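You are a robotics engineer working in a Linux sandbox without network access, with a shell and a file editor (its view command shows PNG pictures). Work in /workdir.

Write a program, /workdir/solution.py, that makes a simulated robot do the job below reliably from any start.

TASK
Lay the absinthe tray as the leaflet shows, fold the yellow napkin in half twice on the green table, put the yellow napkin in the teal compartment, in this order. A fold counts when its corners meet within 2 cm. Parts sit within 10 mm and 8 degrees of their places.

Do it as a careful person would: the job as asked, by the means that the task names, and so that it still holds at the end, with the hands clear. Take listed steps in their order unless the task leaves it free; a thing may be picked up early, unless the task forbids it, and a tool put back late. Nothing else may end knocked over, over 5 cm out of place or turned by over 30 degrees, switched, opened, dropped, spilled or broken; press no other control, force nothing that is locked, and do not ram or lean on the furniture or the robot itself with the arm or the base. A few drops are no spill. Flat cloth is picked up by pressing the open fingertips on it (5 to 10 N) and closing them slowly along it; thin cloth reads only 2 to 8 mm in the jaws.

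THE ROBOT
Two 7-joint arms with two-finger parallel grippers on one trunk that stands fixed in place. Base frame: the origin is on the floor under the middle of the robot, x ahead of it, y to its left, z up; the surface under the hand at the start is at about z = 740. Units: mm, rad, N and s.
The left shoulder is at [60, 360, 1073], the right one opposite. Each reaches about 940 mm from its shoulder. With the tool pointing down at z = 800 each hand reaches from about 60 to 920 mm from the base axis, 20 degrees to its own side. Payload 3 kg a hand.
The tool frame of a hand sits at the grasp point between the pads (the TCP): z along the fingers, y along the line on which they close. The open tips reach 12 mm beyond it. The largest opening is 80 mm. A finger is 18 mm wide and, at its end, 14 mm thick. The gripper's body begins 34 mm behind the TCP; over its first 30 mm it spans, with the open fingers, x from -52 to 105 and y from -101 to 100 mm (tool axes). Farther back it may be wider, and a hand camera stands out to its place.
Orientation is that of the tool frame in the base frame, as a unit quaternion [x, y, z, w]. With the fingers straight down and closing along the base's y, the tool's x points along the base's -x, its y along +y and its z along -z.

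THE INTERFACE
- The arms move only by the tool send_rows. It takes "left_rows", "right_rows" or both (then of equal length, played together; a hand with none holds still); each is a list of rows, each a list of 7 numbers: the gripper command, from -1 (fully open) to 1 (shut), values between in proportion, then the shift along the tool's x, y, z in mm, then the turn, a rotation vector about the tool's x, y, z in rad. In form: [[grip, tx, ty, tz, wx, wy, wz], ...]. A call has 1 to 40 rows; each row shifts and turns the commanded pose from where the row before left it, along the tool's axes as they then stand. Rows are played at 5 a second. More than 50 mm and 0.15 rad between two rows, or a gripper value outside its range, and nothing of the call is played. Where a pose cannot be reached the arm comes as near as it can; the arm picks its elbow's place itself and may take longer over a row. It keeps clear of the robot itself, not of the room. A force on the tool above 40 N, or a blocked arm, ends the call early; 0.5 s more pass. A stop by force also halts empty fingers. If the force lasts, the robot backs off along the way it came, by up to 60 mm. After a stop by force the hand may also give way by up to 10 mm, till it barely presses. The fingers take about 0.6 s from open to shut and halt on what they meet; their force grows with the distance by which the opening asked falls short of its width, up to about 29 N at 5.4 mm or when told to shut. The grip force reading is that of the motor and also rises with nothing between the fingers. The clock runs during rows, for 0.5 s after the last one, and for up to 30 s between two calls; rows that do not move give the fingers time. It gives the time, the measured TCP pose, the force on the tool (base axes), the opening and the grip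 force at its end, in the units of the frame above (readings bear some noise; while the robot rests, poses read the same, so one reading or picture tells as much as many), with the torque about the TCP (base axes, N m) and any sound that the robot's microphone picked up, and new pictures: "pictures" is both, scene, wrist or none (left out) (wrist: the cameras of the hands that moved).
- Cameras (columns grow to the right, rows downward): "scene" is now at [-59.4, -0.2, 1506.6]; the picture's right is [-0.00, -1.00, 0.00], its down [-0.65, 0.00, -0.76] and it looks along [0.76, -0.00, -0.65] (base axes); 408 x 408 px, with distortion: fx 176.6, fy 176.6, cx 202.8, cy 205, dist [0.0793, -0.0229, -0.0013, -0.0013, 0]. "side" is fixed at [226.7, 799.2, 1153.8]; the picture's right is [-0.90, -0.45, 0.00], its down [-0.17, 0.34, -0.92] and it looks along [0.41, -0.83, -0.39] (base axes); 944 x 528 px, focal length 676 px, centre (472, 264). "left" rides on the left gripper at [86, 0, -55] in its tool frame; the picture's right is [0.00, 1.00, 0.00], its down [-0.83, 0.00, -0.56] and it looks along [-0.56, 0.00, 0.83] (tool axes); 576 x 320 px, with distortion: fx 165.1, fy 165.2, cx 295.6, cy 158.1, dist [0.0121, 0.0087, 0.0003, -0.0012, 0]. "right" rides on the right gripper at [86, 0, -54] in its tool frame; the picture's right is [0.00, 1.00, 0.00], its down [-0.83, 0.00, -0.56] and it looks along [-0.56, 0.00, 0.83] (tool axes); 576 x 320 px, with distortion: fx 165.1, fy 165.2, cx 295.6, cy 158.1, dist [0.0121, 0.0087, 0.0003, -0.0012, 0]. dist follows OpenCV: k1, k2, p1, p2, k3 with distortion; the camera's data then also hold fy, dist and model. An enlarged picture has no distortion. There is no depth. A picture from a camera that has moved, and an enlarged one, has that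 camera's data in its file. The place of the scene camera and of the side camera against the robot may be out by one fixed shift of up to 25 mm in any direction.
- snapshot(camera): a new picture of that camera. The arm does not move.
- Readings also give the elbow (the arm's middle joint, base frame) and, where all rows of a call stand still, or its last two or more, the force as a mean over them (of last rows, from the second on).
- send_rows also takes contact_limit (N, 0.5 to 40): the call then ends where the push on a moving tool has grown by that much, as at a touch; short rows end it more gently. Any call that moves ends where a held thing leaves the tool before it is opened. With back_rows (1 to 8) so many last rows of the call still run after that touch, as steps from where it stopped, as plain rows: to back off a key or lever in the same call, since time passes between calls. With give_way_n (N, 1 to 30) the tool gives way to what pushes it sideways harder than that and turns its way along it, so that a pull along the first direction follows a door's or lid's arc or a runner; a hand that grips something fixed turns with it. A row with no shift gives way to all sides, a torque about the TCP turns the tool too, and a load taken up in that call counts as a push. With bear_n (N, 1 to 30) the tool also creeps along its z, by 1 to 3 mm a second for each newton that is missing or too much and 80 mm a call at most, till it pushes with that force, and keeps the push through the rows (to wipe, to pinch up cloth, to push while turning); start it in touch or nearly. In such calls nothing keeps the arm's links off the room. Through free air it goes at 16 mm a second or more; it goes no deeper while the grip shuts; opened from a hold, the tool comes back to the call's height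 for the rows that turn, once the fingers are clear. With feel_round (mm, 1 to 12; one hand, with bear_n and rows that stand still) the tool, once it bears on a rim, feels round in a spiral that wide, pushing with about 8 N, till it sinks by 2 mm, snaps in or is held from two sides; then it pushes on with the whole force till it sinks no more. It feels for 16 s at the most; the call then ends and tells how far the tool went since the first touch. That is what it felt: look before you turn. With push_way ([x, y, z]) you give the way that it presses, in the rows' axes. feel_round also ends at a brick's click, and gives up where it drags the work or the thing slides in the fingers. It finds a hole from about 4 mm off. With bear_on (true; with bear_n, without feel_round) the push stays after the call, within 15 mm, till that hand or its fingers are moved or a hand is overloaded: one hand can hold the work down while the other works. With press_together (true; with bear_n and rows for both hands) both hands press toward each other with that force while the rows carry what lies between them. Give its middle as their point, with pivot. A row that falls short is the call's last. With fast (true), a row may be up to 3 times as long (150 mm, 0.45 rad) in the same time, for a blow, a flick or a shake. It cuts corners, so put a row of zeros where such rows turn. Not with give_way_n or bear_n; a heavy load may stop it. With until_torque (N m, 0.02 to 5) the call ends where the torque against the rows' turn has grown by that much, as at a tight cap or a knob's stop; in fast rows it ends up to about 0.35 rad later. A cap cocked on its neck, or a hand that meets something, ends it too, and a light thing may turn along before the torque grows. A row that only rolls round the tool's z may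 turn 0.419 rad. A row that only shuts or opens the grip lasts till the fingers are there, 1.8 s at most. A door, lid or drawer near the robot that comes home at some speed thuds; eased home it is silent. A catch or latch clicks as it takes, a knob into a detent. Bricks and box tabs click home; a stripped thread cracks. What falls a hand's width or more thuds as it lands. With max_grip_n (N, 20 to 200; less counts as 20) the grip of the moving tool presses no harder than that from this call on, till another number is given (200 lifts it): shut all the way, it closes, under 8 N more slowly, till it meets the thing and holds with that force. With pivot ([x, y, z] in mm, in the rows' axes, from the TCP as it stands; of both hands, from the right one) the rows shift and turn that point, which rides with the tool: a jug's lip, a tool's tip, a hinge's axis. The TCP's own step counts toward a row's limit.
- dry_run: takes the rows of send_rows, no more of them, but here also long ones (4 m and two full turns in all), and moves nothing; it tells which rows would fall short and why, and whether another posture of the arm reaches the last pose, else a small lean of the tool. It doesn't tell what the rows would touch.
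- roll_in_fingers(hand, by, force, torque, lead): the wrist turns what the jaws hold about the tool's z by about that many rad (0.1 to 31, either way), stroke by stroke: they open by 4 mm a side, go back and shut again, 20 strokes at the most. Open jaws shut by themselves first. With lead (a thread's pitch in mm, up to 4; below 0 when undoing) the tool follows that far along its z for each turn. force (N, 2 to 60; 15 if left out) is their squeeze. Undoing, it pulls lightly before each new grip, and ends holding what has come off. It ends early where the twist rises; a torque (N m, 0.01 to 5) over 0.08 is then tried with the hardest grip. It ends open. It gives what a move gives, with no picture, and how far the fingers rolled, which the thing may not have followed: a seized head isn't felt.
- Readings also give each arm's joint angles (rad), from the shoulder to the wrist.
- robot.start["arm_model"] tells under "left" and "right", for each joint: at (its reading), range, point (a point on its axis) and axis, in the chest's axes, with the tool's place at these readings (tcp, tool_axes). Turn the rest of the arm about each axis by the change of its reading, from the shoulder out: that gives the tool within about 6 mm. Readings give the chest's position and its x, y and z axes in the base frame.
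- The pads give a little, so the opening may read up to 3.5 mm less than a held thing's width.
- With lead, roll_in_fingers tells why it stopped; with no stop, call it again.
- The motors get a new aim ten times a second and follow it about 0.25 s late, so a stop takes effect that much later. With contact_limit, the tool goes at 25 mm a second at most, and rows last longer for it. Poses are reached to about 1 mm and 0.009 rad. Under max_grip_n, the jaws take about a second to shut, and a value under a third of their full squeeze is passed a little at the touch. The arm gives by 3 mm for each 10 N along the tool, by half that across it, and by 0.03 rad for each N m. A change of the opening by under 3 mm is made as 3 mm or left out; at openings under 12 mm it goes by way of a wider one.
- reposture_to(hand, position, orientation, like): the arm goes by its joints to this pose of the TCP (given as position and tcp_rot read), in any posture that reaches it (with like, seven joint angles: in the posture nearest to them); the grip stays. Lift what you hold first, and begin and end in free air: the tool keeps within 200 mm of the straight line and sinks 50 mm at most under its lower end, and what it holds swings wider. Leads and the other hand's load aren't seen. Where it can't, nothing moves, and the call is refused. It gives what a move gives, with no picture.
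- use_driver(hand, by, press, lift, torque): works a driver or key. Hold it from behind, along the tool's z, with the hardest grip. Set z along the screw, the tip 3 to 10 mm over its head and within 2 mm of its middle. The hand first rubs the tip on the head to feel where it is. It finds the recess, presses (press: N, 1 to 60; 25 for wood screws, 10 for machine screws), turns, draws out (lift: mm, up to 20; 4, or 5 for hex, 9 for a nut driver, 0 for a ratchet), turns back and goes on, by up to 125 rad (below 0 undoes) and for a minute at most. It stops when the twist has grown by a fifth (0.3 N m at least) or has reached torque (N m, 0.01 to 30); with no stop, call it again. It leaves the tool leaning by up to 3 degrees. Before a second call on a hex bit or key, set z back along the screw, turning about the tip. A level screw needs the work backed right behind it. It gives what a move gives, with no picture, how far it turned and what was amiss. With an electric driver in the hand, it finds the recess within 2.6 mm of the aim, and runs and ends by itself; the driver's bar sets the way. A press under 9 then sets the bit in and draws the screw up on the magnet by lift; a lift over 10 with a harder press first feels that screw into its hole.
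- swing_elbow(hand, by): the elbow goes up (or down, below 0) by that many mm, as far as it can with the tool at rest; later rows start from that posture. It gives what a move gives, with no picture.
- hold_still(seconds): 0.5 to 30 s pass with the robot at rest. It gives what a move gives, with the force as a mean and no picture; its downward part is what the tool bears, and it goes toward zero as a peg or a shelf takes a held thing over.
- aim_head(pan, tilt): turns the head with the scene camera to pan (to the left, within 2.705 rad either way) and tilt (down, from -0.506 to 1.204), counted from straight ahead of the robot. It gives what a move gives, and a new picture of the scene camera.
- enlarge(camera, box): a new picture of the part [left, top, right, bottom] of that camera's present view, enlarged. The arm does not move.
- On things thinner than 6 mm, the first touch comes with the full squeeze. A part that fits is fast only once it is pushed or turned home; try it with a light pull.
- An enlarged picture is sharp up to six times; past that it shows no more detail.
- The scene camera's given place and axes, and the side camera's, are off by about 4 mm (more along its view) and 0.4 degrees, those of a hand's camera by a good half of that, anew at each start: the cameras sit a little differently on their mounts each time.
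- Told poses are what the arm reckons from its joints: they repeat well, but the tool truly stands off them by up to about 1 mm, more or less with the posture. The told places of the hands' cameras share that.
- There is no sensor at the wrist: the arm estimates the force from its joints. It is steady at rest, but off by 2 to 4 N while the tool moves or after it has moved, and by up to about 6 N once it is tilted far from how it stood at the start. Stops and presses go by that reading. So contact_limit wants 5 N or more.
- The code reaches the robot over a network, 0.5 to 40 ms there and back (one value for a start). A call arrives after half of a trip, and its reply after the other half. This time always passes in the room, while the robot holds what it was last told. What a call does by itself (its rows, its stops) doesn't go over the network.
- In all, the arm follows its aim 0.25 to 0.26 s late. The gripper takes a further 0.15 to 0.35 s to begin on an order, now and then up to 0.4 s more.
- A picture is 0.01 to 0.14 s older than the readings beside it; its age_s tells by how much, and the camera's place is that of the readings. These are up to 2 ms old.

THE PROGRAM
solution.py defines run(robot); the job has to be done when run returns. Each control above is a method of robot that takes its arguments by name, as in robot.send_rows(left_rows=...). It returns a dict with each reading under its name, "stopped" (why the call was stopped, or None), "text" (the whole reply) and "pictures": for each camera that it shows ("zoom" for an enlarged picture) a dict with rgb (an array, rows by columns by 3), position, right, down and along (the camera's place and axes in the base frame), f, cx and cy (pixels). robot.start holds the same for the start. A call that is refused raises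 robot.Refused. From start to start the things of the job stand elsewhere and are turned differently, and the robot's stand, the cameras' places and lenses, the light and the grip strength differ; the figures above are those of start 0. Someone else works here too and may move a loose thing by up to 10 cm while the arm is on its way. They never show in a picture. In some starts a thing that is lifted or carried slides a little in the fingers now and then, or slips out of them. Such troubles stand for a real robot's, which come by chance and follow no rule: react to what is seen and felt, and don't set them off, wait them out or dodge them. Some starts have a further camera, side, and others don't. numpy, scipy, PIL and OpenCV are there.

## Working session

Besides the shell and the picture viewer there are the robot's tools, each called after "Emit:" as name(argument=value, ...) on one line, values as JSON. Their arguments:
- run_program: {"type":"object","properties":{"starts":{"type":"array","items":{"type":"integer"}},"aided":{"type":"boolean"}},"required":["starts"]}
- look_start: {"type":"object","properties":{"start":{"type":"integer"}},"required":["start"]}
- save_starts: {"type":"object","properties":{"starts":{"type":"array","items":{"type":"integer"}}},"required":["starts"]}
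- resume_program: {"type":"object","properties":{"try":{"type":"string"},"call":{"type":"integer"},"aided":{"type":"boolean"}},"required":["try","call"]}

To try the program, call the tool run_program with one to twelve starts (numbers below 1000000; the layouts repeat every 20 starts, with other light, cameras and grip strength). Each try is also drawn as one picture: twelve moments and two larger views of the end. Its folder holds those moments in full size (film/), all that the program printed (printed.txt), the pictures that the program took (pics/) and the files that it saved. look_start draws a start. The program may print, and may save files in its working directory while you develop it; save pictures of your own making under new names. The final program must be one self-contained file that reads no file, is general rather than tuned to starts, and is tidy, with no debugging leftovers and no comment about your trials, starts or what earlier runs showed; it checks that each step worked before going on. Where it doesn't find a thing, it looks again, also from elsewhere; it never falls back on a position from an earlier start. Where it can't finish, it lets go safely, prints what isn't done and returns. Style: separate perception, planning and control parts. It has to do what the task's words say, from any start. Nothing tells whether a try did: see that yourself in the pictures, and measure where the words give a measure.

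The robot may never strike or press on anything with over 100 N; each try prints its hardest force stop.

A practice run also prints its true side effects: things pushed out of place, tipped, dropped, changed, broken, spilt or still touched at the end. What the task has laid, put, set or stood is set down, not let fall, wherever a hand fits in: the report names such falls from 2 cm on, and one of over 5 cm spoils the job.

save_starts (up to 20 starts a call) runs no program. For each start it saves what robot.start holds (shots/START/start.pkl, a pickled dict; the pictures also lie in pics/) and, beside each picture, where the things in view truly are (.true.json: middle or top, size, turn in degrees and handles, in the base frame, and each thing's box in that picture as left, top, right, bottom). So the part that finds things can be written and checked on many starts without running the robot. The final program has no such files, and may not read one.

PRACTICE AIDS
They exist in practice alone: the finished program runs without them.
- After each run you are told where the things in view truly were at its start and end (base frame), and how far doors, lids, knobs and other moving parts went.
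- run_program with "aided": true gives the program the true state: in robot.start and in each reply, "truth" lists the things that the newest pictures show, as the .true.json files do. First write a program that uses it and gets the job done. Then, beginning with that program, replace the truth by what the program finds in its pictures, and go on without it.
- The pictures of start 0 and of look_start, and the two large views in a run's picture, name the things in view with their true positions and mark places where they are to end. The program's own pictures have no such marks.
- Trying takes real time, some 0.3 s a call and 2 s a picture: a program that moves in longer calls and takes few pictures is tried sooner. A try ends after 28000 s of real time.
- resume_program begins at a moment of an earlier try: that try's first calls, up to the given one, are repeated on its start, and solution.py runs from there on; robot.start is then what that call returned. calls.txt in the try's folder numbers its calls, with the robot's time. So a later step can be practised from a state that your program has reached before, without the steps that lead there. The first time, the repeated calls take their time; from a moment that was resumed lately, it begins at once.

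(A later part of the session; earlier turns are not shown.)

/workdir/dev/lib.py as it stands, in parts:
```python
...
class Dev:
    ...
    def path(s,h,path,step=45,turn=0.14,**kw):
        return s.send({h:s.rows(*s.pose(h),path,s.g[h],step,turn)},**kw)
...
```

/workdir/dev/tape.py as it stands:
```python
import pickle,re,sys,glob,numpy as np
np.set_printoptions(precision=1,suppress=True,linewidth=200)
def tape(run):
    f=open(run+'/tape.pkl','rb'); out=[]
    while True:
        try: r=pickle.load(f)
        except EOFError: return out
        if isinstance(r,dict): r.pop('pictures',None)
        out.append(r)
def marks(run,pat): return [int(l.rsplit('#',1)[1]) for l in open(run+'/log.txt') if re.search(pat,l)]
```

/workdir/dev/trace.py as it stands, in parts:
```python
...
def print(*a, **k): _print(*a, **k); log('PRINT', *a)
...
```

Emit:
run_program(starts=[802,803,804,805,808,810,812,813,814,816,817,818], aided=true)

```text
start 802: the program ran to its end; ended at 608 s after 303 calls; force stops 0; side effects: none; picture: runs/086_start802/film.png
truly, at the start (base frame, mm): walnut serving tray middle [623.0, -251.0, 751.0], turned 97.0 degrees; corked water carafe middle [813.0, 105.0, 794.0], turned 175.0 degrees; green-rimmed saucer middle [558.0, 295.0, 749.0], turned -115.0 degrees; absinthe glass middle [852.0, 414.0, 803.0], turned -180.0 degrees; slotted spoon middle [596.0, 458.0, 760.0], turned 175.0 degrees; sugar cube middle [695.0, 297.0, 748.0], turned 4.0 degrees; yellow napkin middle [616.0, 54.0, 740.0], its own corners [[453.0, 204.0, 741.0], [466.0, -98.0, 741.0], [770.0, -90.0, 741.0], [756.0, 212.0, 741.0]], 100% lying open; green table top [770.0, 50.0, 740.0], turned -90.0 degrees; teal compartment top [689.0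, -243.0, 746.0], turned 97.0 degrees; spoon rest middle [615.0, 457.0, 749.0], turned -95.0 degrees; leaflet middle [973.0, 94.0, 873.0], turned -86.0 degrees
truly, at the end (base frame, mm): walnut serving tray middle [623.0, -251.0, 751.0], turned 97.0 degrees; corked water carafe middle [514.0, -204.0, 800.0], turned -145.0 degrees; green-rimmed saucer middle [530.0, -304.0, 755.0], turned -163.0 degrees; absinthe glass middle [528.0, -304.0, 814.0], turned 174.0 degrees; slotted spoon middle [531.0, -328.0, 880.0], turned -82.0 degrees; sugar cube middle [528.0, -303.0, 888.0], turned 8.0 degrees; yellow napkin middle [696.0, -244.0, 749.0], its own corners [[629.0, -319.0, 747.0], [631.0, -316.0, 749.0], [637.0, -313.0, 750.0], [633.0, -314.0, 747.0]], 28% lying open; green table top [770.0, 50.0, 740.0], turned -90.0 degrees; teal compartment top [689.0, -243.0, 746.0], turned 97.0 degrees; leaflet middle [973.0, 94.0, 873.0], turned -86.0 degrees
Looking again: stopped in row 4 (left hand): the held thing left the tool; the commanded pose is now the measured one
Looking again: the carafe is not where it was
Looking again: stopped in row 7 (right hand): the held thing left the tool; the commanded pose is now the measured one

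start 803: the program ran to its end; ended at 594 s after 285 calls; force stops 0; side effects: wj abs sugar on the floor; picture: runs/086_start803/film.png
truly, at the start (base frame, mm): walnut serving tray middle [638.0, -368.0, 751.0], turned 100.0 degrees; corked water carafe middle [754.0, 332.0, 794.0], turned 29.0 degrees; green-rimmed saucer middle [451.0, 242.0, 749.0], turned -73.0 degrees; absinthe glass middle [671.0, 218.0, 803.0], turned 71.0 degrees; slotted spoon middle [580.0, 422.0, 760.0], turned -176.0 degrees; sugar cube middle [426.0, 374.0, 748.0], turned -91.0 degrees; yellow napkin middle [566.0, 4.0, 740.0], its own corners [[403.0, 154.0, 741.0], [416.0, -148.0, 741.0], [720.0, -141.0, 741.0], [706.0, 162.0, 741.0]], 100% lying open; green table top [720.0, 0.0, 740.0], turned -90.0 degrees; teal compartment top [703.0, -356.0, 746.0], turned 100.0 degrees; spoon rest middle [599.0, 424.0, 749.0], turned -86.0 degrees; leaflet middle [897.0, 8.0, 873.0], turned -84.0 degrees
truly, at the end (base frame, mm): walnut serving tray middle [638.0, -368.0, 751.0], turned 100.0 degrees; corked water carafe middle [526.0, -326.0, 800.0], turned 22.0 degrees; green-rimmed saucer middle [544.0, -424.0, 755.0], turned -34.0 degrees; absinthe glass middle [546.0, -424.0, 814.0], turned 65.0 degrees; slotted spoon middle [501.0, -470.0, 764.0], turned -58.0 degrees; sugar cube middle [120.0, -1268.0, 8.0], turned 48.0 degrees; yellow napkin middle [706.0, -356.0, 749.0], its own corners [[648.0, -441.0, 747.0], [650.0, -434.0, 749.0], [655.0, -432.0, 750.0], [652.0, -432.0, 747.0]], 27% lying open; green table top [720.0, 0.0, 740.0], turned -90.0 degrees; teal compartment top [703.0, -356.0, 746.0], turned 100.0 degrees; leaflet middle [897.0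, 8.0, 873.0], turned -84.0 degrees
Looking again: stopped in row 9 (right hand): the held thing left the tool; the commanded pose is now the measured one

start 804: the program ran to its end; ended at 587 s after 278 calls; force stops 0; side effects: none; picture: runs/086_start804/film.png
truly, at the start (base frame, mm): walnut serving tray middle [656.0, -367.0, 751.0], turned -104.0 degrees; corked water carafe middle [804.0, 340.0, 794.0], turned -155.0 degrees; green-rimmed saucer middle [481.0, 226.0, 749.0], turned 16.0 degrees; absinthe glass middle [694.0, 286.0, 803.0], turned -21.0 degrees; slotted spoon middle [551.0, 387.0, 760.0], turned 178.0 degrees; sugar cube middle [593.0, 308.0, 748.0], turned 170.0 degrees; yellow napkin middle [616.0, 4.0, 740.0], its own corners [[453.0, 154.0, 741.0], [466.0, -148.0, 741.0], [770.0, -141.0, 741.0], [756.0, 162.0, 741.0]], 100% lying open; green table top [770.0, 0.0, 740.0], turned -90.0 degrees; teal compartment top [591.0, -351.0, 746.0], turned -104.0 degrees; spoon rest middle [570.0, 386.0, 749.0], turned -92.0 degrees
truly, at the end (base frame, mm): walnut serving tray middle [656.0, -367.0, 751.0], turned -104.0 degrees; corked water carafe middle [741.0, -447.0, 800.0], turned 96.0 degrees; green-rimmed saucer middle [766.0, -352.0, 755.0], turned -59.0 degrees; absinthe glass middle [767.0, -352.0, 814.0], turned -80.0 degrees; slotted spoon middle [773.0, -328.0, 880.0], turned 76.0 degrees; sugar cube middle [767.0, -353.0, 888.0], turned 166.0 degrees; yellow napkin middle [592.0, -346.0, 749.0], its own corners [[680.0, -295.0, 747.0], [675.0, -295.0, 748.0], [670.0, -297.0, 750.0], [673.0, -304.0, 747.0]], 27% lying open; green table top [770.0, 0.0, 740.0], turned -90.0 degrees; teal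 compartment top [591.0, -351.0, 746.0], turned -104.0 degrees

start 805: the program ran to its end; ended at 506 s after 245 calls; force stops 0; side effects: none; picture: runs/086_start805/film.png
truly, at the start (base frame, mm): walnut serving tray middle [605.0, -377.0, 751.0], turned -17.0 degrees; corked water carafe middle [696.0, 284.0, 794.0], turned -79.0 degrees; green-rimmed saucer middle [504.0, 263.0, 749.0], turned -80.0 degrees; absinthe glass middle [517.0, 469.0, 803.0], turned -133.0 degrees; slotted spoon middle [601.0, 375.0, 760.0], turned 180.0 degrees; sugar cube middle [718.0, 183.0, 748.0], turned 168.0 degrees; yellow napkin middle [650.0, 3.0, 740.0], its own corners [[483.0, 149.0, 741.0], [504.0, -153.0, 741.0], [808.0, -137.0, 741.0], [786.0, 165.0, 741.0]], 100% lying open; green table top [770.0, 0.0, 740.0], turned -90.0 degrees; teal compartment top [586.0, -440.0, 746.0], turned -17.0 degrees; spoon rest middle [620.0, 375.0, 749.0], turned -90.0 degrees; leaflet middle [938.0, -10.0, 873.0], turned -84.0 degrees
truly, at the end (base frame, mm): walnut serving tray middle [605.0, -377.0, 751.0], turned -17.0 degrees; corked water carafe middle [695.0, -296.0, 800.0], turned -144.0 degrees; green-rimmed saucer middle [598.0, -264.0, 755.0], turned -154.0 degrees; absinthe glass middle [599.0, -266.0, 814.0], turned -151.0 degrees; slotted spoon middle [575.0, -260.0, 880.0], turned 163.0 degrees; sugar cube middle [598.0, -268.0, 888.0], turned -17.0 degrees; yellow napkin middle [581.0, -446.0, 750.0], its own corners [[541.0, -353.0, 747.0], [541.0, -354.0, 748.0], [536.0, -362.0, 749.0], [547.0, -362.0, 747.0]], 27% lying open; green table top [770.0, 0.0, 740.0], turned -90.0 degrees; teal compartment top [586.0, -440.0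, 746.0], turned -17.0 degrees

start 808: the program ran to its end; ended at 586 s after 276 calls; force stops 0; side effects: none; picture: runs/086_start808/film.png
truly, at the start (base frame, mm): walnut serving tray middle [672.0, -430.0, 751.0], turned -85.0 degrees; corked water carafe middle [768.0, 220.0, 794.0], turned 40.0 degrees; green-rimmed saucer middle [542.0, 170.0, 749.0], turned -91.0 degrees; absinthe glass middle [613.0, 420.0, 803.0], turned -74.0 degrees; slotted spoon middle [651.0, 325.0, 760.0], turned 180.0 degrees; sugar cube middle [566.0, 251.0, 748.0], turned 2.0 degrees; yellow napkin middle [650.0, -15.0, 740.0], its own corners [[490.0, 137.0, 741.0], [499.0, -164.0, 741.0], [802.0, -160.0, 741.0], [790.0, 142.0, 741.0]], 100% lying open; green table top [820.0, -50.0, 740.0], turned -90.0 degrees; teal compartment top [606.0, -435.0, 746.0], turned -85.0 degrees; spoon rest middle [670.0, 325.0, 749.0], turned -90.0 degrees
truly, at the end (base frame, mm): walnut serving tray middle [672.0, -430.0, 751.0], turned -85.0 degrees; corked water carafe middle [781.0, -481.0, 800.0], turned -30.0 degrees; green-rimmed saucer middle [774.0, -382.0, 755.0], turned -146.0 degrees; absinthe glass middle [773.0, -380.0, 814.0], turned -149.0 degrees; slotted spoon middle [782.0, -348.0, 880.0], turned 93.0 degrees; sugar cube middle [783.0, -372.0, 888.0], turned -87.0 degrees; yellow napkin middle [602.0, -435.0, 750.0], its own corners [[659.0, -354.0, 748.0], [665.0, -356.0, 748.0], [662.0, -362.0, 749.0], [658.0, -362.0, 747.0]], 27% lying open; green table top [820.0, -50.0, 740.0], turned -90.0 degrees; teal compartment top [606.0, -435.0, 746.0], turned -85.0 degrees

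start 810: the program ran to its end; ended at 524 s after 252 calls; force stops 0; side effects: none; picture: runs/086_start810/film.png
truly, at the start (base frame, mm): walnut serving tray middle [535.0, -536.0, 751.0], turned -81.0 degrees; corked water carafe middle [564.0, 114.0, 794.0], turned 178.0 degrees; green-rimmed saucer middle [383.0, 169.0, 749.0], turned -88.0 degrees; absinthe glass middle [759.0, 249.0, 803.0], turned 40.0 degrees; slotted spoon middle [479.0, 314.0, 760.0], turned -152.0 degrees; sugar cube middle [498.0, 101.0, 748.0], turned -33.0 degrees; yellow napkin middle [476.0, -106.0, 740.0], its own corners [[315.0, 47.0, 741.0], [324.0, -256.0, 741.0], [627.0, -253.0, 741.0], [619.0, 50.0, 741.0]], 100% lying open; green table top [620.0, -100.0, 740.0], turned -90.0 degrees; teal compartment top [470.0, -546.0, 746.0], turned -81.0 degrees; spoon rest middle [496.0, 323.0, 749.0], turned -62.0 degrees; leaflet middle [771.0, -125.0, 873.0], turned -88.0 degrees
truly, at the end (base frame, mm): walnut serving tray middle [535.0, -536.0, 751.0], turned -81.0 degrees; corked water carafe middle [646.0, -580.0, 800.0], turned 112.0 degrees; green-rimmed saucer middle [630.0, -480.0, 755.0], turned 177.0 degrees; absinthe glass middle [631.0, -480.0, 814.0], turned 5.0 degrees; slotted spoon middle [626.0, -454.0, 880.0], turned 99.0 degrees; sugar cube middle [630.0, -479.0, 888.0], turned -81.0 degrees; yellow napkin middle [459.0, -548.0, 751.0], its own corners [[516.0, -468.0, 747.0], [522.0, -468.0, 747.0], [511.0, -467.0, 751.0], [516.0, -482.0, 746.0]], 27% lying open; green table top [620.0, -100.0, 740.0], turned -90.0 degrees; teal compartment top [470.0, -546.0, 746.0], turned -81.0 degrees; gold-rimmed coupe middle [524.0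, 948.0, 795.0], turned -53.0 degrees

start 812: the program ran to its end; ended at 510 s after 239 calls; force stops 0; side effects: none; picture: runs/086_start812/film.png
truly, at the start (base frame, mm): walnut serving tray middle [486.0, -429.0, 751.0], turned 130.0 degrees; corked water carafe middle [352.0, 402.0, 794.0], turned -109.0 degrees; green-rimmed saucer middle [345.0, 202.0, 749.0], turned -92.0 degrees; absinthe glass middle [468.0, 235.0, 803.0], turned 92.0 degrees; slotted spoon middle [536.0, 337.0, 760.0], turned 177.0 degrees; sugar cube middle [481.0, 42.0, 749.0], turned -70.0 degrees; yellow napkin middle [466.0, -46.0, 740.0], its own corners [[303.0, 104.0, 741.0], [316.0, -198.0, 741.0], [620.0, -191.0, 741.0], [606.0, 112.0, 741.0]], 100% lying open; green table top [620.0, -50.0, 740.0], turned -90.0 degrees; teal compartment top [536.0, -387.0, 746.0], turned 130.0 degrees; leaflet middle [779.0, 69.0, 873.0], turned -85.0 degrees; spoon rest middle [555.0, 336.0, 749.0], turned -93.0 degrees
truly, at the end (base frame, mm): walnut serving tray middle [486.0, -429.0, 751.0], turned 130.0 degrees; corked water carafe middle [368.0, -449.0, 800.0], turned -39.0 degrees; green-rimmed saucer middle [435.0, -524.0, 755.0], turned 20.0 degrees; absinthe glass middle [436.0, -525.0, 814.0], turned 10.0 degrees; slotted spoon middle [448.0, -552.0, 880.0], turned -50.0 degrees; sugar cube middle [431.0, -535.0, 888.0], turned -139.0 degrees; yellow napkin middle [541.0, -391.0, 750.0], its own corners [[536.0, -491.0, 747.0], [529.0, -490.0, 749.0], [535.0, -482.0, 752.0], [533.0, -479.0, 747.0]], 27% lying open; green table top [620.0, -50.0, 740.0], turned -90.0 degrees; teal compartment top [536.0, -387.0, 746.0], turned 130.0 degrees

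start 813: the program ran to its end; ended at 634 s after 304 calls; force stops 0; side effects: none; picture: runs/086_start813/film.png
truly, at the start (base frame, mm): walnut serving tray middle [673.0, -414.0, 751.0], turned 65.0 degrees; corked water carafe middle [788.0, 158.0, 794.0], turned 119.0 degrees; green-rimmed saucer middle [435.0, 242.0, 749.0], turned -26.0 degrees; absinthe glass middle [577.0, 214.0, 803.0], turned -5.0 degrees; slotted spoon middle [567.0, 368.0, 760.0], turned 180.0 degrees; sugar cube middle [719.0, 437.0, 748.0], turned -84.0 degrees; yellow napkin middle [543.0, -3.0, 740.0], its own corners [[371.0, 137.0, 741.0], [403.0, -164.0, 741.0], [705.0, -138.0, 741.0], [673.0, 163.0, 741.0]], 100% lying open; green table top [720.0, 0.0, 740.0], turned -90.0 degrees; teal compartment top [733.0, -443.0, 746.0], turned 65.0 degrees; spoon rest middle [586.0, 368.0, 749.0], turned -90.0 degrees
truly, at the end (base frame, mm): walnut serving tray middle [673.0, -414.0, 751.0], turned 65.0 degrees; corked water carafe middle [606.0, -314.0, 800.0], turned 124.0 degrees; green-rimmed saucer middle [565.0, -408.0, 755.0], turned 83.0 degrees; absinthe glass middle [564.0, -406.0, 814.0], turned -60.0 degrees; slotted spoon middle [553.0, -430.0, 880.0], turned -112.0 degrees; sugar cube middle [563.0, -405.0, 888.0], turned 158.0 degrees; yellow napkin middle [736.0, -446.0, 749.0], its own corners [[640.0, -476.0, 748.0], [642.0, -477.0, 749.0], [647.0, -478.0, 750.0], [649.0, -472.0, 747.0]], 28% lying open; green table top [720.0, 0.0, 740.0], turned -90.0 degrees; teal compartment top [733.0, -443.0, 746.0], turned 65.0 degrees
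Looking again: stopped in row 7 (right hand): the held thing left the tool; the commanded pose is now the measured one

start 814: the program ran to its end; ended at 567 s after 276 calls; force stops 0; side effects: none; picture: runs/086_start814/film.png
truly, at the start (base frame, mm): walnut serving tray middle [670.0, -493.0, 751.0], turned 170.0 degrees; corked water carafe middle [777.0, 154.0, 794.0], turned 41.0 degrees; green-rimmed saucer middle [512.0, 159.0, 749.0], turned -90.0 degrees; absinthe glass middle [660.0, 154.0, 803.0], turned 139.0 degrees; slotted spoon middle [608.0, 261.0, 760.0], turned -177.0 degrees; sugar cube middle [758.0, 344.0, 748.0], turned 115.0 degrees; yellow napkin middle [604.0, -77.0, 740.0], its own corners [[454.0, 86.0, 741.0], [442.0, -216.0, 741.0], [745.0, -234.0, 741.0], [757.0, 69.0, 741.0]], 100% lying open; green table top [770.0, -100.0, 740.0], turned -90.0 degrees; teal compartment top [681.0, -428.0, 746.0], turned 170.0 degrees; spoon rest middle [627.0, 262.0, 749.0], turned -87.0 degrees
truly, at the end (base frame, mm): walnut serving tray middle [670.0, -493.0, 751.0], turned 170.0 degrees; corked water carafe middle [594.0, -583.0, 800.0], turned -148.0 degrees; green-rimmed saucer middle [694.0, -598.0, 755.0], turned -39.0 degrees; absinthe glass middle [694.0, -598.0, 814.0], turned 114.0 degrees; slotted spoon middle [717.0, -603.0, 880.0], turned -10.0 degrees; sugar cube middle [692.0, -600.0, 888.0], turned -10.0 degrees; yellow napkin middle [685.0, -440.0, 749.0], its own corners [[595.0, -488.0, 748.0], [596.0, -482.0, 748.0], [600.0, -480.0, 749.0], [602.0, -482.0, 747.0]], 27% lying open; green table top [770.0, -100.0, 740.0], turned -90.0 degrees; teal compartment top [681.0, -428.0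, 746.0], turned 170.0 degrees; leaflet middle [944.0, -132.0, 873.0], turned -91.0 degrees
Looking again: the glass is not where it was

start 816: the program ran to its end; ended at 451 s after 225 calls; force stops 0; side effects: none; picture: runs/086_start816/film.png
truly, at the start (base frame, mm): walnut serving tray middle [512.0, -321.0, 751.0], turned -108.0 degrees; corked water carafe middle [667.0, 34.0, 794.0], turned -122.0 degrees; green-rimmed saucer middle [380.0, 252.0, 749.0], turned -102.0 degrees; absinthe glass middle [553.0, 250.0, 803.0], turned -118.0 degrees; slotted spoon middle [449.0, 366.0, 760.0], turned 177.0 degrees; sugar cube middle [411.0, 94.0, 749.0], turned 61.0 degrees; yellow napkin middle [466.0, 4.0, 740.0], its own corners [[303.0, 154.0, 741.0], [316.0, -148.0, 741.0], [620.0, -140.0, 741.0], [606.0, 162.0, 741.0]], 100% lying open; green table top [620.0, 0.0, 740.0], turned -90.0 degrees; teal compartment top [450.0, -300.0, 746.0], turned -108.0 degrees; spoon rest middle [468.0, 365.0, 749.0], turned -93.0 degrees; leaflet middle [853.0, 12.0, 873.0], turned -89.0 degrees
truly, at the end (base frame, mm): walnut serving tray middle [512.0, -321.0, 751.0], turned -108.0 degrees; corked water carafe middle [591.0, -412.0, 800.0], turned -154.0 degrees; green-rimmed saucer middle [623.0, -315.0, 755.0], turned 167.0 degrees; absinthe glass middle [623.0, -314.0, 814.0], turned -167.0 degrees; slotted spoon middle [642.0, -290.0, 880.0], turned 74.0 degrees; sugar cube middle [635.0, -314.0, 888.0], turned 74.0 degrees; yellow napkin middle [446.0, -298.0, 750.0], its own corners [[538.0, -253.0, 747.0], [536.0, -257.0, 748.0], [528.0, -255.0, 750.0], [528.0, -264.0, 747.0]], 27% lying open; green table top [620.0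, 0.0, 740.0], turned -90.0 degrees; teal compartment top [450.0, -300.0, 746.0], turned -108.0 degrees

start 817: the program ran to its end; ended at 625 s after 320 calls; force stops 0; side effects: none; picture: runs/086_start817/film.png
truly, at the start (base frame, mm): walnut serving tray middle [659.0, -206.0, 751.0], turned 76.0 degrees; corked water carafe middle [815.0, 295.0, 794.0], turned 42.0 degrees; green-rimmed saucer middle [527.0, 340.0, 749.0], turned -93.0 degrees; absinthe glass middle [705.0, 350.0, 803.0], turned -93.0 degrees; slotted spoon middle [706.0, 505.0, 760.0], turned 152.0 degrees; sugar cube middle [613.0, 305.0, 748.0], turned -152.0 degrees; yellow napkin middle [616.0, 104.0, 740.0], its own corners [[453.0, 254.0, 741.0], [466.0, -48.0, 741.0], [770.0, -41.0, 741.0], [756.0, 262.0, 741.0]], 100% lying open; green table top [770.0, 100.0, 740.0], turned -90.0 degrees; teal compartment top [723.0, -222.0, 746.0], turned 76.0 degrees
truly, at the end (base frame, mm): walnut serving tray middle [659.0, -206.0, 751.0], turned 76.0 degrees; corked water carafe middle [575.0, -122.0, 800.0], turned -62.0 degrees; green-rimmed saucer middle [550.0, -221.0, 755.0], turned -153.0 degrees; absinthe glass middle [550.0, -222.0, 814.0], turned -137.0 degrees; slotted spoon middle [547.0, -238.0, 879.0], turned -104.0 degrees; sugar cube middle [552.0, -217.0, 889.0], turned 165.0 degrees; yellow napkin middle [725.0, -232.0, 749.0], its own corners [[633.0, -277.0, 748.0], [636.0, -270.0, 749.0], [643.0, -273.0, 749.0], [640.0, -270.0, 747.0]], 28% lying open; green table top [770.0, 100.0, 740.0], turned -90.0 degrees; teal compartment top [723.0, -222.0, 746.0], turned 76.0 degrees
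Looking again: stopped in row 18 (left hand): the held thing left the tool; the commanded pose is now the measured one
Looking again: the cube is not where it was put

start 818: the program ran to its end; ended at 431 s after 285 calls; force stops 0; side effects: none; picture: runs/086_start818/film.png
truly, at the start (base frame, mm): walnut serving tray middle [585.0, -408.0, 751.0], turned -163.0 degrees; corked water carafe middle [656.0, 218.0, 794.0], turned 92.0 degrees; green-rimmed saucer middle [439.0, 247.0, 749.0], turned 176.0 degrees; absinthe glass middle [709.0, 381.0, 803.0], turned -34.0 degrees; slotted spoon middle [436.0, 395.0, 760.0], turned 161.0 degrees; sugar cube middle [531.0, 63.0, 749.0], turned 179.0 degrees; yellow napkin middle [516.0, 4.0, 740.0], its own corners [[353.0, 154.0, 741.0], [366.0, -148.0, 741.0], [670.0, -140.0, 741.0], [656.0, 162.0, 741.0]], 100% lying open; green table top [670.0, 0.0, 740.0], turned -90.0 degrees; teal compartment top [565.0, -345.0, 746.0], turned -163.0 degrees; leaflet middle [884.0, 79.0, 873.0], turned -87.0 degrees; spoon rest middle [454.0, 389.0, 749.0], turned -109.0 degrees
truly, at the end (base frame, mm): walnut serving tray middle [585.0, -408.0, 751.0], turned -163.0 degrees; corked water carafe middle [557.0, -525.0, 800.0], turned 49.0 degrees; green-rimmed saucer middle [654.0, -496.0, 755.0], turned -179.0 degrees; absinthe glass middle [590.0, 261.0, 775.0], turned -47.0 degrees; slotted spoon middle [436.0, 395.0, 760.0], turned 161.0 degrees; sugar cube middle [531.0, 63.0, 749.0], turned 179.0 degrees; yellow napkin middle [516.0, 4.0, 740.0], its own corners [[353.0, 154.0, 741.0], [366.0, -148.0, 741.0], [670.0, -140.0, 741.0], [656.0, 162.0, 741.0]], 100% lying open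; green table top [670.0, 0.0, 740.0], turned -90.0 degrees; teal compartment top [565.0, -345.0, 746.0], turned -163.0 degrees; spoon rest middle [454.0, 389.0, 749.0], turned -109.0 degrees
Looking again: the saucer is not where it was
Looking again: stopped in row 6 (left hand): the held thing left the tool; the commanded pose is now the measured one
Looking again: the glass is not where it was
Looking again: the glass is not where it was
Looking again: the glass is not where it was
Looking again: the glass is not where it was
Looking again: the glass is not where it was
Not done: laying the tray, the first fold, the second fold, putting the napkin in the teal compartment (the glass is not where it was)
```

```bash
cd /workdir; for r in runs/086_*; do echo == $r; grep -E "PRINT|OFF|Error|HASMOVED|slide|NAP (strip|B |folded.*way -1[0-9][0-9]|over|before|after|pat|stroke|no |diagonal)" $r/log.txt | cut -c1-150; done
```

```text
== runs/086_start802
PRINT Looking again: stopped in row 4 (left hand): the held thing left the tool; the commanded pose is now the measured one #28
PRINT Looking again: the carafe is not where it was #49
PRINT Looking again: stopped in row 7 (right hand): the held thing left the tool; the commanded pose is now the measured one #98
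  slide 0 true [-0.,0.4,-0.4] #163
NAP strip 0.50 y 36 [[1,0],[-5,-8],[-305,-11],[-302,-8]] hang 28 #211
NAP B [-13.,1.3] -2.2 [[1,0],[-2,-11]] #226
NAP folded S 10.8 [[-4,1],[7,-2],[0,-2],[-3,2]] way -136 B [[10,-3],[6,-13],[7,-6],[11,-4]] #237
NAP over S 11.2 [[-3,2],[7,-2],[-1,-2],[-3,3]] hang 34 y 233 #270
NAP diagonal -13.6 off -0.2 #274
NAP before S 16.8 [[-4,3],[2,-1],[3,-5],[-1,2]] z [1.,1.,14.,3.] centre [-1.9,-7.3,3.] #287
NAP pat z 761.10 cost 3.81 #293
NAP after_pat S 10.4 [[-3,4],[1,-1],[2,-5],[0,2]] z [1.,1.,4.,3.] centre [-1.9,-7.3,3.] #297
NAP stroke z 764.50 cost 1.38 #300
NAP after_stroke S 10.4 [[-3,4],[1,-1],[2,-5],[0,2]] z [1.,1.,4.,3.] centre [-1.9,-7.3,3.] #303
== runs/086_start803
  slide 0 true [0.2,-0.1,3.1] #86
PRINT Looking again: stopped in row 9 (right hand): the held thing left the tool; the commanded pose is now the measured one #104
  slide 0 true [-2.1,0.9,-6.5] #137
NAP strip 0.49 y -4 [[2,0],[-6,-9],[-305,-14],[-301,-12]] hang 31 #194
NAP B [-3.2,6.7] -1.7 [[2,0],[-3,-11]] #209
NAP folded S 12.2 [[-5,4],[5,-3],[-1,-2],[0,2]] way -136 B [[13,-3],[6,-13],[7,-7],[11,-8]] #219
NAP over S 12.0 [[-5,4],[6,-3],[-1,-2],[0,2]] hang 34 y 175 #253
NAP diagonal -12.5 off 1.2 #257
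NAP before S 24.0 [[-7,5],[1,-1],[5,-6],[1,2]] z [1.,1.,19.,3.] centre [0.,-3.1,3.] #269
NAP pat z 761.80 cost 4.03 #274
NAP after_pat S 11.8 [[-6,4],[3,-1],[2,-4],[1,1]] z [1.,1.,4.,3.] centre [0.,-3.1,3.] #279
NAP stroke z 764.80 cost 1.06 #282
NAP after_stroke S 11.8 [[-6,4],[3,-1],[2,-4],[1,1]] z [1.,1.,4.,3.] centre [0.,-3.1,3.] #285
== runs/086_start804
  slide 0 true [-0.9,0.4,2.5] #120
  slide 0 true [0.9,-0.,-1.5] #140
NAP strip 0.49 y -26 [[0,2],[-8,-7],[-305,-9],[-303,-6]] hang 26 #193
NAP B [-6.7,11.7] 0.8 [[1,1],[-1,-10]] #207
NAP folded S 11.7 [[-4,2],[7,-2],[-1,-2],[-2,2]] way -134 B [[13,-3],[9,-13],[9,-5],[13,-5]] #217
NAP over S 12.4 [[-4,2],[8,-2],[-2,-2],[-1,2]] hang 37 y 138 #249
NAP diagonal -13.3 off 0.2 #253
NAP before S 11.4 [[-4,5],[6,0],[0,-5],[-3,0]] z [1.,1.,4.,2.] centre [-4.9,-1.2,3.] #264
NAP stroke z 764.10 cost 0.08 #267
NAP after_stroke S 11.4 [[-4,5],[6,0],[0,-5],[-3,0]] z [1.,1.,4.,2.] centre [-4.9,-1.2,3.] #270
NAP pat z 761.50 cost 0.09 #275
NAP after_pat S 11.4 [[-4,5],[6,0],[0,-5],[-3,0]] z [1.,1.,4.,2.] centre [-4.9,-1.2,3.] #278
== runs/086_start805
  slide 0 true [-0.6,-0.6,-10.5] #106
NAP strip 0.49 y -25 [[0,1],[-9,-7],[-306,-8],[-303,-5]] hang 27 #159
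NAP B [-1.4,4.1] -0.5 [[2,0],[-3,-10]] #174
NAP folded S 13.5 [[-3,0],[7,-5],[-2,-1],[-2,5]] way -137 B [[9,-2],[4,-12],[8,-3],[14,-3]] #184
NAP over S 13.1 [[-4,1],[7,-5],[-2,0],[-2,5]] hang 35 y 94 #214
NAP diagonal -3.3 off -2.0 #218
NAP before S 11.2 [[-2,4],[7,-2],[-3,-6],[-2,3]] z [1.,1.,3.,2.] centre [-2.8,-7.,4.] #231
NAP pat z 761.90 cost 0.02 #236
NAP after_pat S 11.2 [[-2,4],[7,-2],[-3,-6],[-2,3]] z [1.,1.,3.,2.] centre [-2.8,-7.,4.] #239
NAP stroke z 763.80 cost 0.02 #242
NAP after_stroke S 11.2 [[-2,4],[7,-2],[-3,-6],[-2,3]] z [1.,1.,3.,2.] centre [-2.8,-7.,4.] #245
== runs/086_start808
  slide 0 true [1.,0.4,4.3] #120
  slide 0 true [-0.7,0.4,-1.7] #139
NAP strip 0.49 y 16 [[1,0],[-10,-6],[-308,-17],[-301,-7]] hang 33 #191
NAP B [-5.6,9.4] 2.7 [[1,0],[-5,-10]] #206
NAP folded S 14.5 [[-5,-2],[5,-7],[3,3],[-3,5]] way -133 B [[3,1],[-3,-9],[7,-8],[10,-2]] #217
NAP over S 14.1 [[-5,-2],[5,-7],[3,3],[-2,5]] hang 34 y 154 #246
NAP diagonal -5.5 off -3.1 #250
NAP before S 10.0 [[-5,-1],[3,-4],[4,0],[-2,5]] z [2.,1.,3.,2.] centre [-1.1,-4.2,4.] #262
NAP stroke z 763.70 cost 0.02 #265
NAP after_stroke S 9.9 [[-5,-1],[4,-4],[3,1],[-2,4]] z [2.,1.,3.,2.] centre [-1.1,-4.2,4.] #268
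NAP pat z 761.90 cost 0.04 #273
NAP after_pat S 9.3 [[-5,-1],[3,-3],[4,1],[-2,4]] z [2.,1.,3.,2.] centre [-1.1,-4.2,4.] #276
== runs/086_start810
  slide 0 true [0.5,0.4,0.3] #105
NAP strip 0.49 y -4 [[1,1],[-8,-5],[-306,-11],[-302,-7]] hang 29 #159
NAP B [-8.2,12.2] 1.4 [[1,1],[-1,-13]] #175
NAP folded S 16.8 [[-7,-2],[7,-4],[1,-3],[-2,8]] way -135 B [[6,1],[3,-13],[4,-7],[16,-4]] #188
NAP over S 16.6 [[-6,-2],[8,-4],[0,-3],[-3,8]] hang 34 y 146 #220
NAP diagonal -7.6 off -4.7 #225
NAP before S 16.9 [[-3,0],[10,-2],[-4,-5],[-3,6]] z [1.,1.,9.,1.] centre [-0.,-10.9,5.] #238
NAP stroke z 764.10 cost 0.01 #241
NAP after_stroke S 16.3 [[-3,0],[11,-2],[-5,-5],[-2,6]] z [1.,1.,5.,2.] centre [-0.,-10.9,5.] #244
NAP pat z 761.30 cost 0.01 #249
NAP after_pat S 16.6 [[-3,0],[11,-2],[-5,-5],[-2,6]] z [1.,0.,5.,1.] centre [-0.,-10.9,5.] #252
== runs/086_start812
  slide 0 true [2.2,-0.4,-0.2] #91
NAP strip 0.49 y -5 [[1,1],[-8,-7],[-305,-12],[-302,-8]] hang 29 #144
NAP B [-7.7,9.3] 0.5 [[1,0],[0,-14]] #160
NAP folded S 21.8 [[-9,0],[6,-3],[5,-5],[-3,8]] way -137 B [[8,0],[5,-15],[3,-14],[16,-7]] #170
NAP over S 20.6 [[-8,0],[7,-3],[4,-5],[-3,8]] hang 34 y 98 #204
NAP diagonal -1.2 off -4.0 #209
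NAP before S 12.4 [[-6,1],[5,-4],[2,-4],[-1,6]] z [1.,1.,6.,3.] centre [-6.2,-0.6,4.] #225
NAP stroke z 764.00 cost 0.07 #228
NAP after_stroke S 12.4 [[-6,1],[5,-4],[2,-4],[-1,6]] z [1.,1.,6.,3.] centre [-6.2,-0.6,4.] #231
NAP pat z 761.70 cost 2.84 #236
NAP after_pat S 12.4 [[-6,1],[5,-4],[2,-4],[-1,6]] z [1.,1.,6.,3.] centre [-6.2,-0.6,4.] #239
== runs/086_start813
PRINT Looking again: stopped in row 7 (right hand): the held thing left the tool; the commanded pose is now the measured one #50
  slide 0 true [0.6,0.6,2.9] #121
  slide 0 true [1.2,0.2,-1.] #140
NAP strip 0.50 y -4 [[-1,0],[-9,-7],[-308,-6],[-304,-3]] hang 26 #212
NAP B [-15.6,-2.3] -3.2 [[0,1],[-4,-8]] #227
NAP folded S 11.0 [[-2,2],[7,-3],[-2,-2],[-2,2]] way -139 B [[13,-2],[8,-11],[9,-2],[13,-2]] #237
NAP over S 11.1 [[-2,2],[7,-3],[-2,-1],[-2,2]] hang 36 y 186 #273
NAP diagonal -13.1 off 0.4 #277
NAP before S 9.8 [[-2,4],[5,-2],[-1,-3],[-2,2]] z [1.,1.,4.,3.] centre [-2.8,-3.7,3.] #290
NAP stroke z 764.20 cost 0.94 #293
NAP after_stroke S 9.8 [[-2,4],[5,-2],[-1,-3],[-2,2]] z [1.,1.,4.,3.] centre [-2.8,-3.7,3.] #296
NAP pat z 761.40 cost 2.16 #301
NAP after_pat S 9.9 [[-2,4],[5,-2],[-1,-3],[-2,2]] z [2.,1.,4.,3.] centre [-2.4,-4.6,3.] #304
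== runs/086_start814
PRINT Looking again: the glass is not where it was #62
  slide 0 true [-0.2,0.3,0.5] #112
NAP strip 0.50 y -4 [[1,1],[-7,-7],[-304,-5],[-302,-2]] hang 27 #185
NAP B [-2.3,1.9] -0.7 [[1,0],[-3,-10]] #200
NAP folded S 11.2 [[-6,-1],[4,-5],[2,2],[0,4]] way -135 B [[7,-1],[2,-11],[9,-9],[12,-7]] #210
NAP over S 12.0 [[-6,-1],[5,-6],[1,1],[1,5]] hang 34 y 192 #245
NAP diagonal -21.4 off 3.9 #249
NAP before S 9.5 [[-6,1],[2,-3],[4,-1],[0,3]] z [2.,1.,3.,2.] centre [-5.6,11.2,3.] #261
NAP pat z 761.40 cost 0.17 #267
NAP after_pat S 10.0 [[-6,2],[2,-3],[4,-1],[0,3]] z [2.,1.,3.,2.] centre [-5.6,11.2,3.] #270
NAP stroke z 764.10 cost 0.17 #273
NAP after_stroke S 9.5 [[-6,1],[2,-3],[3,-1],[0,2]] z [2.,1.,3.,2.] centre [-5.6,11.2,3.] #276
== runs/086_start816
  slide 0 true [1.8,-0.6,0.] #79
NAP strip 0.49 y -4 [[0,2],[-8,-7],[-306,-9],[-303,-4]] hang 28 #133
NAP B [-16.,0.3] -2.0 [[1,1],[-1,-12]] #149
NAP folded S 13.6 [[-7,-2],[6,-5],[1,0],[1,7]] way -135 B [[5,2],[1,-11],[6,-6],[13,-7]] #159
NAP over S 12.6 [[-7,-1],[5,-4],[0,0],[2,6]] hang 34 y 92 #195
NAP diagonal -2.0 off 1.0 #200
NAP before S 14.1 [[-5,4],[8,-2],[-1,-5],[-2,4]] z [1.,1.,4.,2.] centre [-1.5,-3.9,4.] #211
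NAP pat z 761.70 cost 0.11 #216
NAP after_pat S 14.9 [[-6,4],[8,-2],[-1,-5],[-1,3]] z [1.,1.,4.,2.] centre [-1.5,-3.9,4.] #219
NAP stroke z 764.30 cost 0.05 #222
NAP after_stroke S 14.9 [[-6,4],[8,-2],[-1,-5],[-1,3]] z [1.,1.,4.,2.] centre [-1.5,-3.9,4.] #225
== runs/086_start817
PRINT Looking again: stopped in row 18 (left hand): the held thing left the tool; the commanded pose is now the measured one #87
  slide 0 true [2.7,-0.,-2.5] #121
PRINT Looking again: the cube is not where it was put #147
NAP strip 0.49 y 77 [[1,1],[-6,-6],[-304,-10],[-302,-7]] hang 28 #232
NAP B [-13.1,-4.2] -4.0 [[1,0],[-3,-9]] #247
NAP folded S 10.3 [[-5,1],[4,-4],[0,-1],[1,4]] way -139 B [[10,-1],[5,-10],[8,-6],[13,-8]] #258
NAP over S 11.0 [[-5,1],[5,-4],[-1,-1],[2,5]] hang 38 y 257 #291
NAP diagonal -14.7 off 3.4 #295
NAP before S 10.0 [[-6,3],[3,-1],[1,-4],[2,3]] z [1.,1.,3.,3.] centre [-9.3,-4.3,3.] #306
NAP pat z 761.70 cost 0.79 #311
NAP after_pat S 11.0 [[-6,3],[3,-1],[1,-5],[2,3]] z [1.,1.,3.,3.] centre [-9.3,-4.3,3.] #314
NAP stroke z 764.70 cost 0.29 #317
NAP after_stroke S 10.8 [[-6,3],[3,-1],[1,-5],[2,3]] z [2.,1.,3.,3.] centre [-9.3,-4.3,3.] #320
== runs/086_start818
PRINT Looking again: the saucer is not where it was #39
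PRINT Looking again: stopped in row 6 (left hand): the held thing left the tool; the commanded pose is now the measured one #87
PRINT Looking again: the glass is not where it was #109
PRINT Looking again: the glass is not where it was #140
PRINT Looking again: the glass is not where it was #185
PRINT Looking again: the glass is not where it was #208
PRINT Looking again: the glass is not where it was #240
PRINT Not done: laying the tray, the first fold, the second fold, putting the napkin in the teal compartment (the glass is not where it was) #285
```

```bash
cd /workdir; cat > dev/drift.py <<'EOF'
import sys,glob; sys.path[:0]=['/workdir/dev','/workdir']
from tape import *
import pickle
for run in sorted(glob.glob(sys.argv[1])):
    T=tape(run); laid=marks(run,'LAID cube')
    if not laid: continue
    last={}; print('==',run,laid)
    for i,r in enumerate(T):
        if not isinstance(r,dict): continue
        for t in r.get('truth') or []:
            n=t['name'].split()[-1]
            if n in('cube','spoon','glass','carafe','saucer','tray'):
                c=np.array(t['centre'])
                if i>laid[0]-3 and n in last and np.linalg.norm(c-last[n][1])>1.5: print('  ',n,last[n][0],'->',i,c-last[n][1])
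                last[n]=(i,c)
EOF
python3 dev/drift.py 'runs/086_*'; grep -E "LAID (spoon|cube)" runs/086_*/log.txt | cut -c6-
```

```text
== runs/086_start802 [185]
== runs/086_start803 [162]
   glass 281 -> 282 [-1. -3.  2.]
   spoon 281 -> 282 [-4. -6.  0.]
   cube 281 -> 282 [-4. -6.  1.]
   glass 282 -> 283 [-1. -2.  1.]
   spoon 282 -> 283 [-5. -9.  0.]
   cube 282 -> 283 [ -6. -10.   0.]
   glass 283 -> 284 [ 3.  5. -3.]
   spoon 283 -> 284 [ -39.   -4. -116.]
   cube 283 -> 284 [-414. -827. -881.]
== runs/086_start804 [162]
== runs/086_start805 [131]
== runs/086_start808 [162]
   glass 264 -> 265 [5. 5. 3.]
   spoon 264 -> 265 [14.  9.  1.]
   cube 264 -> 265 [14. 10.  2.]
   glass 265 -> 266 [-3.  0. -1.]
   spoon 265 -> 266 [ 1.  3. -1.]
   cube 265 -> 266 [ 2.  3. -1.]
   glass 266 -> 267 [-3. -3. -2.]
   spoon 266 -> 267 [-5. -4.  0.]
   cube 266 -> 267 [-5. -5. -1.]
== runs/086_start810 [128]
== runs/086_start812 [114]
   glass 228 -> 229 [ 0. -4.  2.]
   spoon 228 -> 229 [ -1. -15.   0.]
   cube 228 -> 229 [ -1. -16.   1.]
   glass 229 -> 230 [ 1.  4. -2.]
   spoon 229 -> 230 [0. 7. 0.]
   cube 229 -> 230 [-1.  7. -1.]
== runs/086_start813 [182]
   spoon 292 -> 293 [-2.  0.  0.]
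   cube 292 -> 293 [-2.  0.  0.]
   glass 293 -> 294 [-2. -1.  1.]
   spoon 293 -> 294 [-3. -4.  0.]
   cube 293 -> 294 [-4. -3.  1.]
   glass 294 -> 295 [ 2.  2. -2.]
   spoon 294 -> 295 [4. 3. 0.]
   cube 294 -> 295 [ 4.  3. -1.]
== runs/086_start814 [154]
== runs/086_start816 [101]
   glass 221 -> 222 [8. 1. 4.]
   spoon 221 -> 222 [19.  2.  1.]
   cube 221 -> 222 [20.  2.  2.]
   glass 222 -> 223 [-4.  1. -2.]
   spoon 222 -> 223 [-1.  3. -1.]
   cube 222 -> 223 [-1.  4. -1.]
   glass 223 -> 224 [-4. -1. -2.]
   spoon 223 -> 224 [-7. -3.  0.]
   cube 223 -> 224 [-7. -4. -1.]
== runs/086_start817 [190]
   spoon 316 -> 317 [-2.  0.  1.]
   cube 316 -> 317 [-2. -1.  0.]
   glass 317 -> 318 [-1. -2.  0.]
   spoon 317 -> 318 [-3. -1.  0.]
   cube 317 -> 318 [-3.  0.  1.]
   glass 318 -> 319 [ 2.  0. -1.]
   spoon 318 -> 319 [ 7.  5. -1.]
   cube 318 -> 319 [ 6.  4. -1.]
086_start802/log.txt:LAID spoon misfit 0.14 true [-1.4,-3.,0.,1.] t 319.40 #169
086_start802/log.txt:LAID cube misfit 0.15 true [-1.5,-3.,0.,1.] t 349.20 #185
086_start803/log.txt:LAID spoon misfit 0.20 true [-1.5,-1.7,0.,0.] t 293.00 #143
086_start803/log.txt:LAID cube misfit 0.21 true [-0.3,-1.3,0.,0.] t 328.70 #162
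086_start804/log.txt:LAID spoon misfit 0.08 true [-1.3,0.3,0.,0.] t 305.60 #146
086_start804/log.txt:LAID cube misfit 0.05 true [-0.9,0.5,0.,0.] t 335.70 #162
086_start805/log.txt:LAID spoon misfit 0.05 true [1.9,-0.7,0.,0.] t 218.80 #112
086_start805/log.txt:LAID cube misfit 0.10 true [0.9,-1.6,0.,0.] t 252.70 #131
086_start808/log.txt:LAID spoon misfit 0.15 true [-0.2,2.3,0.,0.] t 305.80 #145
086_start808/log.txt:LAID cube misfit 0.10 true [-1.6,0.2,0.,0.] t 336.60 #162
086_start810/log.txt:LAID spoon misfit 0.16 true [-2.,-1.1,0.,-0.] t 221.80 #111
086_start810/log.txt:LAID cube misfit 0.14 true [-1.9,-1.1,0.,0.] t 251.80 #128
086_start812/log.txt:LAID spoon misfit 0.20 true [1.3,-2.2,0.,0.] t 199.50 #97
086_start812/log.txt:LAID cube misfit 0.22 true [-0.7,-0.8,0.,0.] t 230.50 #114
086_start813/log.txt:LAID spoon misfit 0.08 true [0.9,-2.3,0.,0.] t 293.30 #146
086_start813/log.txt:LAID cube misfit 0.13 true [2.,-2.1,0.,-1.] t 365.20 #182
086_start814/log.txt:LAID spoon misfit 0.22 true [-0.6,-3.6,0.,0.] t 228.70 #118
086_start814/log.txt:LAID cube misfit 0.15 true [-0.7,-2.2,0.,0.] t 302.50 #154
086_start816/log.txt:LAID spoon misfit 0.19 true [0.4,0.4,0.,1.] t 165.90 #85
086_start816/log.txt:LAID cube misfit 0.18 true [0.4,0.2,0.,1.] t 193.90 #101
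086_start817/log.txt:LAID spoon misfit 0.15 true [2.3,-1.9,-3.,0.] t 252.10 #127
086_start817/log.txt:LAID cube misfit 0.15 true [-0.2,-2.4,0.,0.] t 339.40 #190
```

```bash
cd /workdir; for s in 802 803 813 817 818; do echo == $s; grep -B4 -A1 "STOP.*held thing" runs/086_start$s/log.txt | cut -c1-200; done; grep -A45 "STOP.*held thing" runs/086_start818/log.txt | grep -E "glass|PLAN"
```

```text
== 802
PLAN carafe left cost 0.6 spot None yaw -30 pitch 10 rel roll 0 spin 165 cpu 0.1 #16
  see carafe 1 35 fit 0.70 err [-0.1,0.8,0.,0.] moved 2 #21
  see carafe 1 35 fit 0.67 err [0.2,0.5,0.,0.] moved 0 #23
  picked carafe 27.10 21.30 #26
  STOP left stopped in row 4 (left hand): the held thing left the tool; the comman [-0.1,-0.2,0.4] [812.6,105.8,864.2,-0.5,0.2,-0.] [0.3,0.9,0.,1.2,0.,0.8,-0.2] [] #27
PRINT Looking again: stopped in row 4 (left hand): the held thing left the tool; the commanded pose is now the measured one #28
--
  see saucer 1 35 fit 0.95 err [0.5,1.7,0.,-0.] moved 0 #91
  see saucer 1 35 fit 0.83 err [-0.7,0.5,0.,-0.] moved 2 #93
  STOP right stopped in row 4 (right hand): the force on the tool changed by as muc [-0.,0.2,1.] [504.8,295.7,762.1,1.6,-0.,0.4] [1.,1.1,0.1,1.1,-0.6,0.8,-0.2] [] #95
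  picked saucer 5.50 22.30 #96
  STOP right stopped in row 7 (right hand): the held thing left the tool; the comma [0.2,0.1,-8.1] [505.1,295.9,824.3,1.6,-0.,0.4] [1.,1.,0.1,1.2,-0.6,0.8,-0.2] [] #97
PRINT Looking again: stopped in row 7 (right hand): the held thing left the tool; the commanded pose is now the measured one #98
== 803
  see spoon 1 35 fit 0.91 err [1.1,0.3,0.,0.3] moved 2 #96
  see spoon 1 35 fit 0.80 err [0.6,0.4,0.,0.2] moved 0 #98
  STOP right stopped in row 3 (right hand): the force on the tool changed by as muc [-0.4,-0.4,0.2] [529.2,59.8,754.2,3.1,-0.,-0.] [0.7,0.7,0.1,1.9,-0.1,0.5,-2.4] [] #100
  picked spoon 8.80 35.00 #101
  STOP right stopped in row 9 (right hand): the held thing left the tool; the comma [-22.,509.9,-107.6] [534.8,21.5,818.4,2.1,0.,0.] [0.8,0.6,-0.1,2.,0.1,0.6,-1.5] [] #103
PRINT Looking again: stopped in row 9 (right hand): the held thing left the tool; the commanded pose is now the measured one #104
== 813
PLAN saucer right cost 3.0 spot None yaw 90 pitch 0 rel roll 36 spin 90 cpu 0.6 #34
  see saucer 1 35 fit 0.95 err [-0.5,-0.3,0.,-0.] moved 3 #43
  see saucer 1 35 fit 0.75 err [-1.3,-0.5,0.,-0.] moved 1 #45
  picked saucer 7.20 31.60 #48
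  STOP right stopped in row 7 (right hand): the held thing left the tool; the comma [-0.2,-0.4,-1.2] [381.4,241.6,831.3,1.6,0.,0.4] [1.2,0.7,-0.1,1.8,-0.6,0.6,0.] [] #49
PRINT Looking again: stopped in row 7 (right hand): the held thing left the tool; the commanded pose is now the measured one #50
== 817
PLAN spoon left cost 3.7 spot [616.5,90.,741.,0.] yaw -29 pitch 0 rel roll 0 spin 0 cpu 2.5 #77
  see spoon 1 35 fit 0.95 err [0.5,0.5,0.,0.2] moved 2 #79
  see spoon 1 35 fit 0.91 err [-0.3,0.9,0.,0.2] moved 1 #81
  picked spoon 9.20 38.10 #84
  STOP left stopped in row 18 (left hand): the held thing left the tool; the comma [-1.3,-0.2,0.1] [575.2,89.8,789.1,-0.,0.,-0.] [0.7,0.6,-0.2,2.1,0.3,0.5,0.3] [] #86
PRINT Looking again: stopped in row 18 (left hand): the held thing left the tool; the commanded pose is now the measured one #87
== 818
PLAN glass left cost 0.0 spot [540.8,210.,740.,-2.8] yaw -45 pitch 0 rel roll 0 spin 105 cpu 0.7 #76
  see glass 1 35 fit 0.51 err [-0.3,0.2,0.,0.] moved 1 #79
  see glass 1 35 fit 0.45 err [-0.7,0.4,0.,0.] moved 1 #81
  picked glass 71.00 20.50 #84
  STOP left stopped in row 6 (left hand): the held thing left the tool; the comman [70.2,72.8,-1.5] [611.,282.8,891.5,-0.9,-0.,-0.] [-0.1,0.3,0.2,2.2,-0.1,0.7,-0.7] [] #86
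PRINT Looking again: stopped in row 6 (left hand): the held thing left the tool; the commanded pose is now the measured one #87
  MISS glass 8 12 fit 0.02 err [110.,133.7,8.,0.] moved 16 #101
  rec glass fit 0.18 err [-209.6,-117.,8.,0.] cpu 1.41 #101
PLAN glass right cost 0.0 spot None yaw 105 pitch 0 rel roll 0 spin 195 cpu 0.3 #101
  MISS glass 1 35 fit 0.09 err [-205.4,-106.7,8.,0.] moved 11 #109
PRINT Looking again: the glass is not where it was #109
  MISS glass 8 12 fit 0.13 err [-200.5,-110.8,8.,0.] moved 11 #123
  NOTFOUND glass fit 0.13 err [-209.6,-117.,8.,0.] cpu 1.56 #123
  MISS glass 8 12 fit 0.18 err [-208.1,-117.9,8.,0.] moved 2 #134
  rec glass fit 0.18 err [-208.3,-117.7,8.,0.] cpu 1.55 #134
PLAN glass right cost 0.1 spot None yaw 60 pitch 0 rel roll 0 spin 195 cpu 0.4 #134
  MISS glass 1 35 fit 0.08 err [-206.5,-107.2,8.,0.] moved 11 #140
PRINT Looking again: the glass is not where it was #140
```

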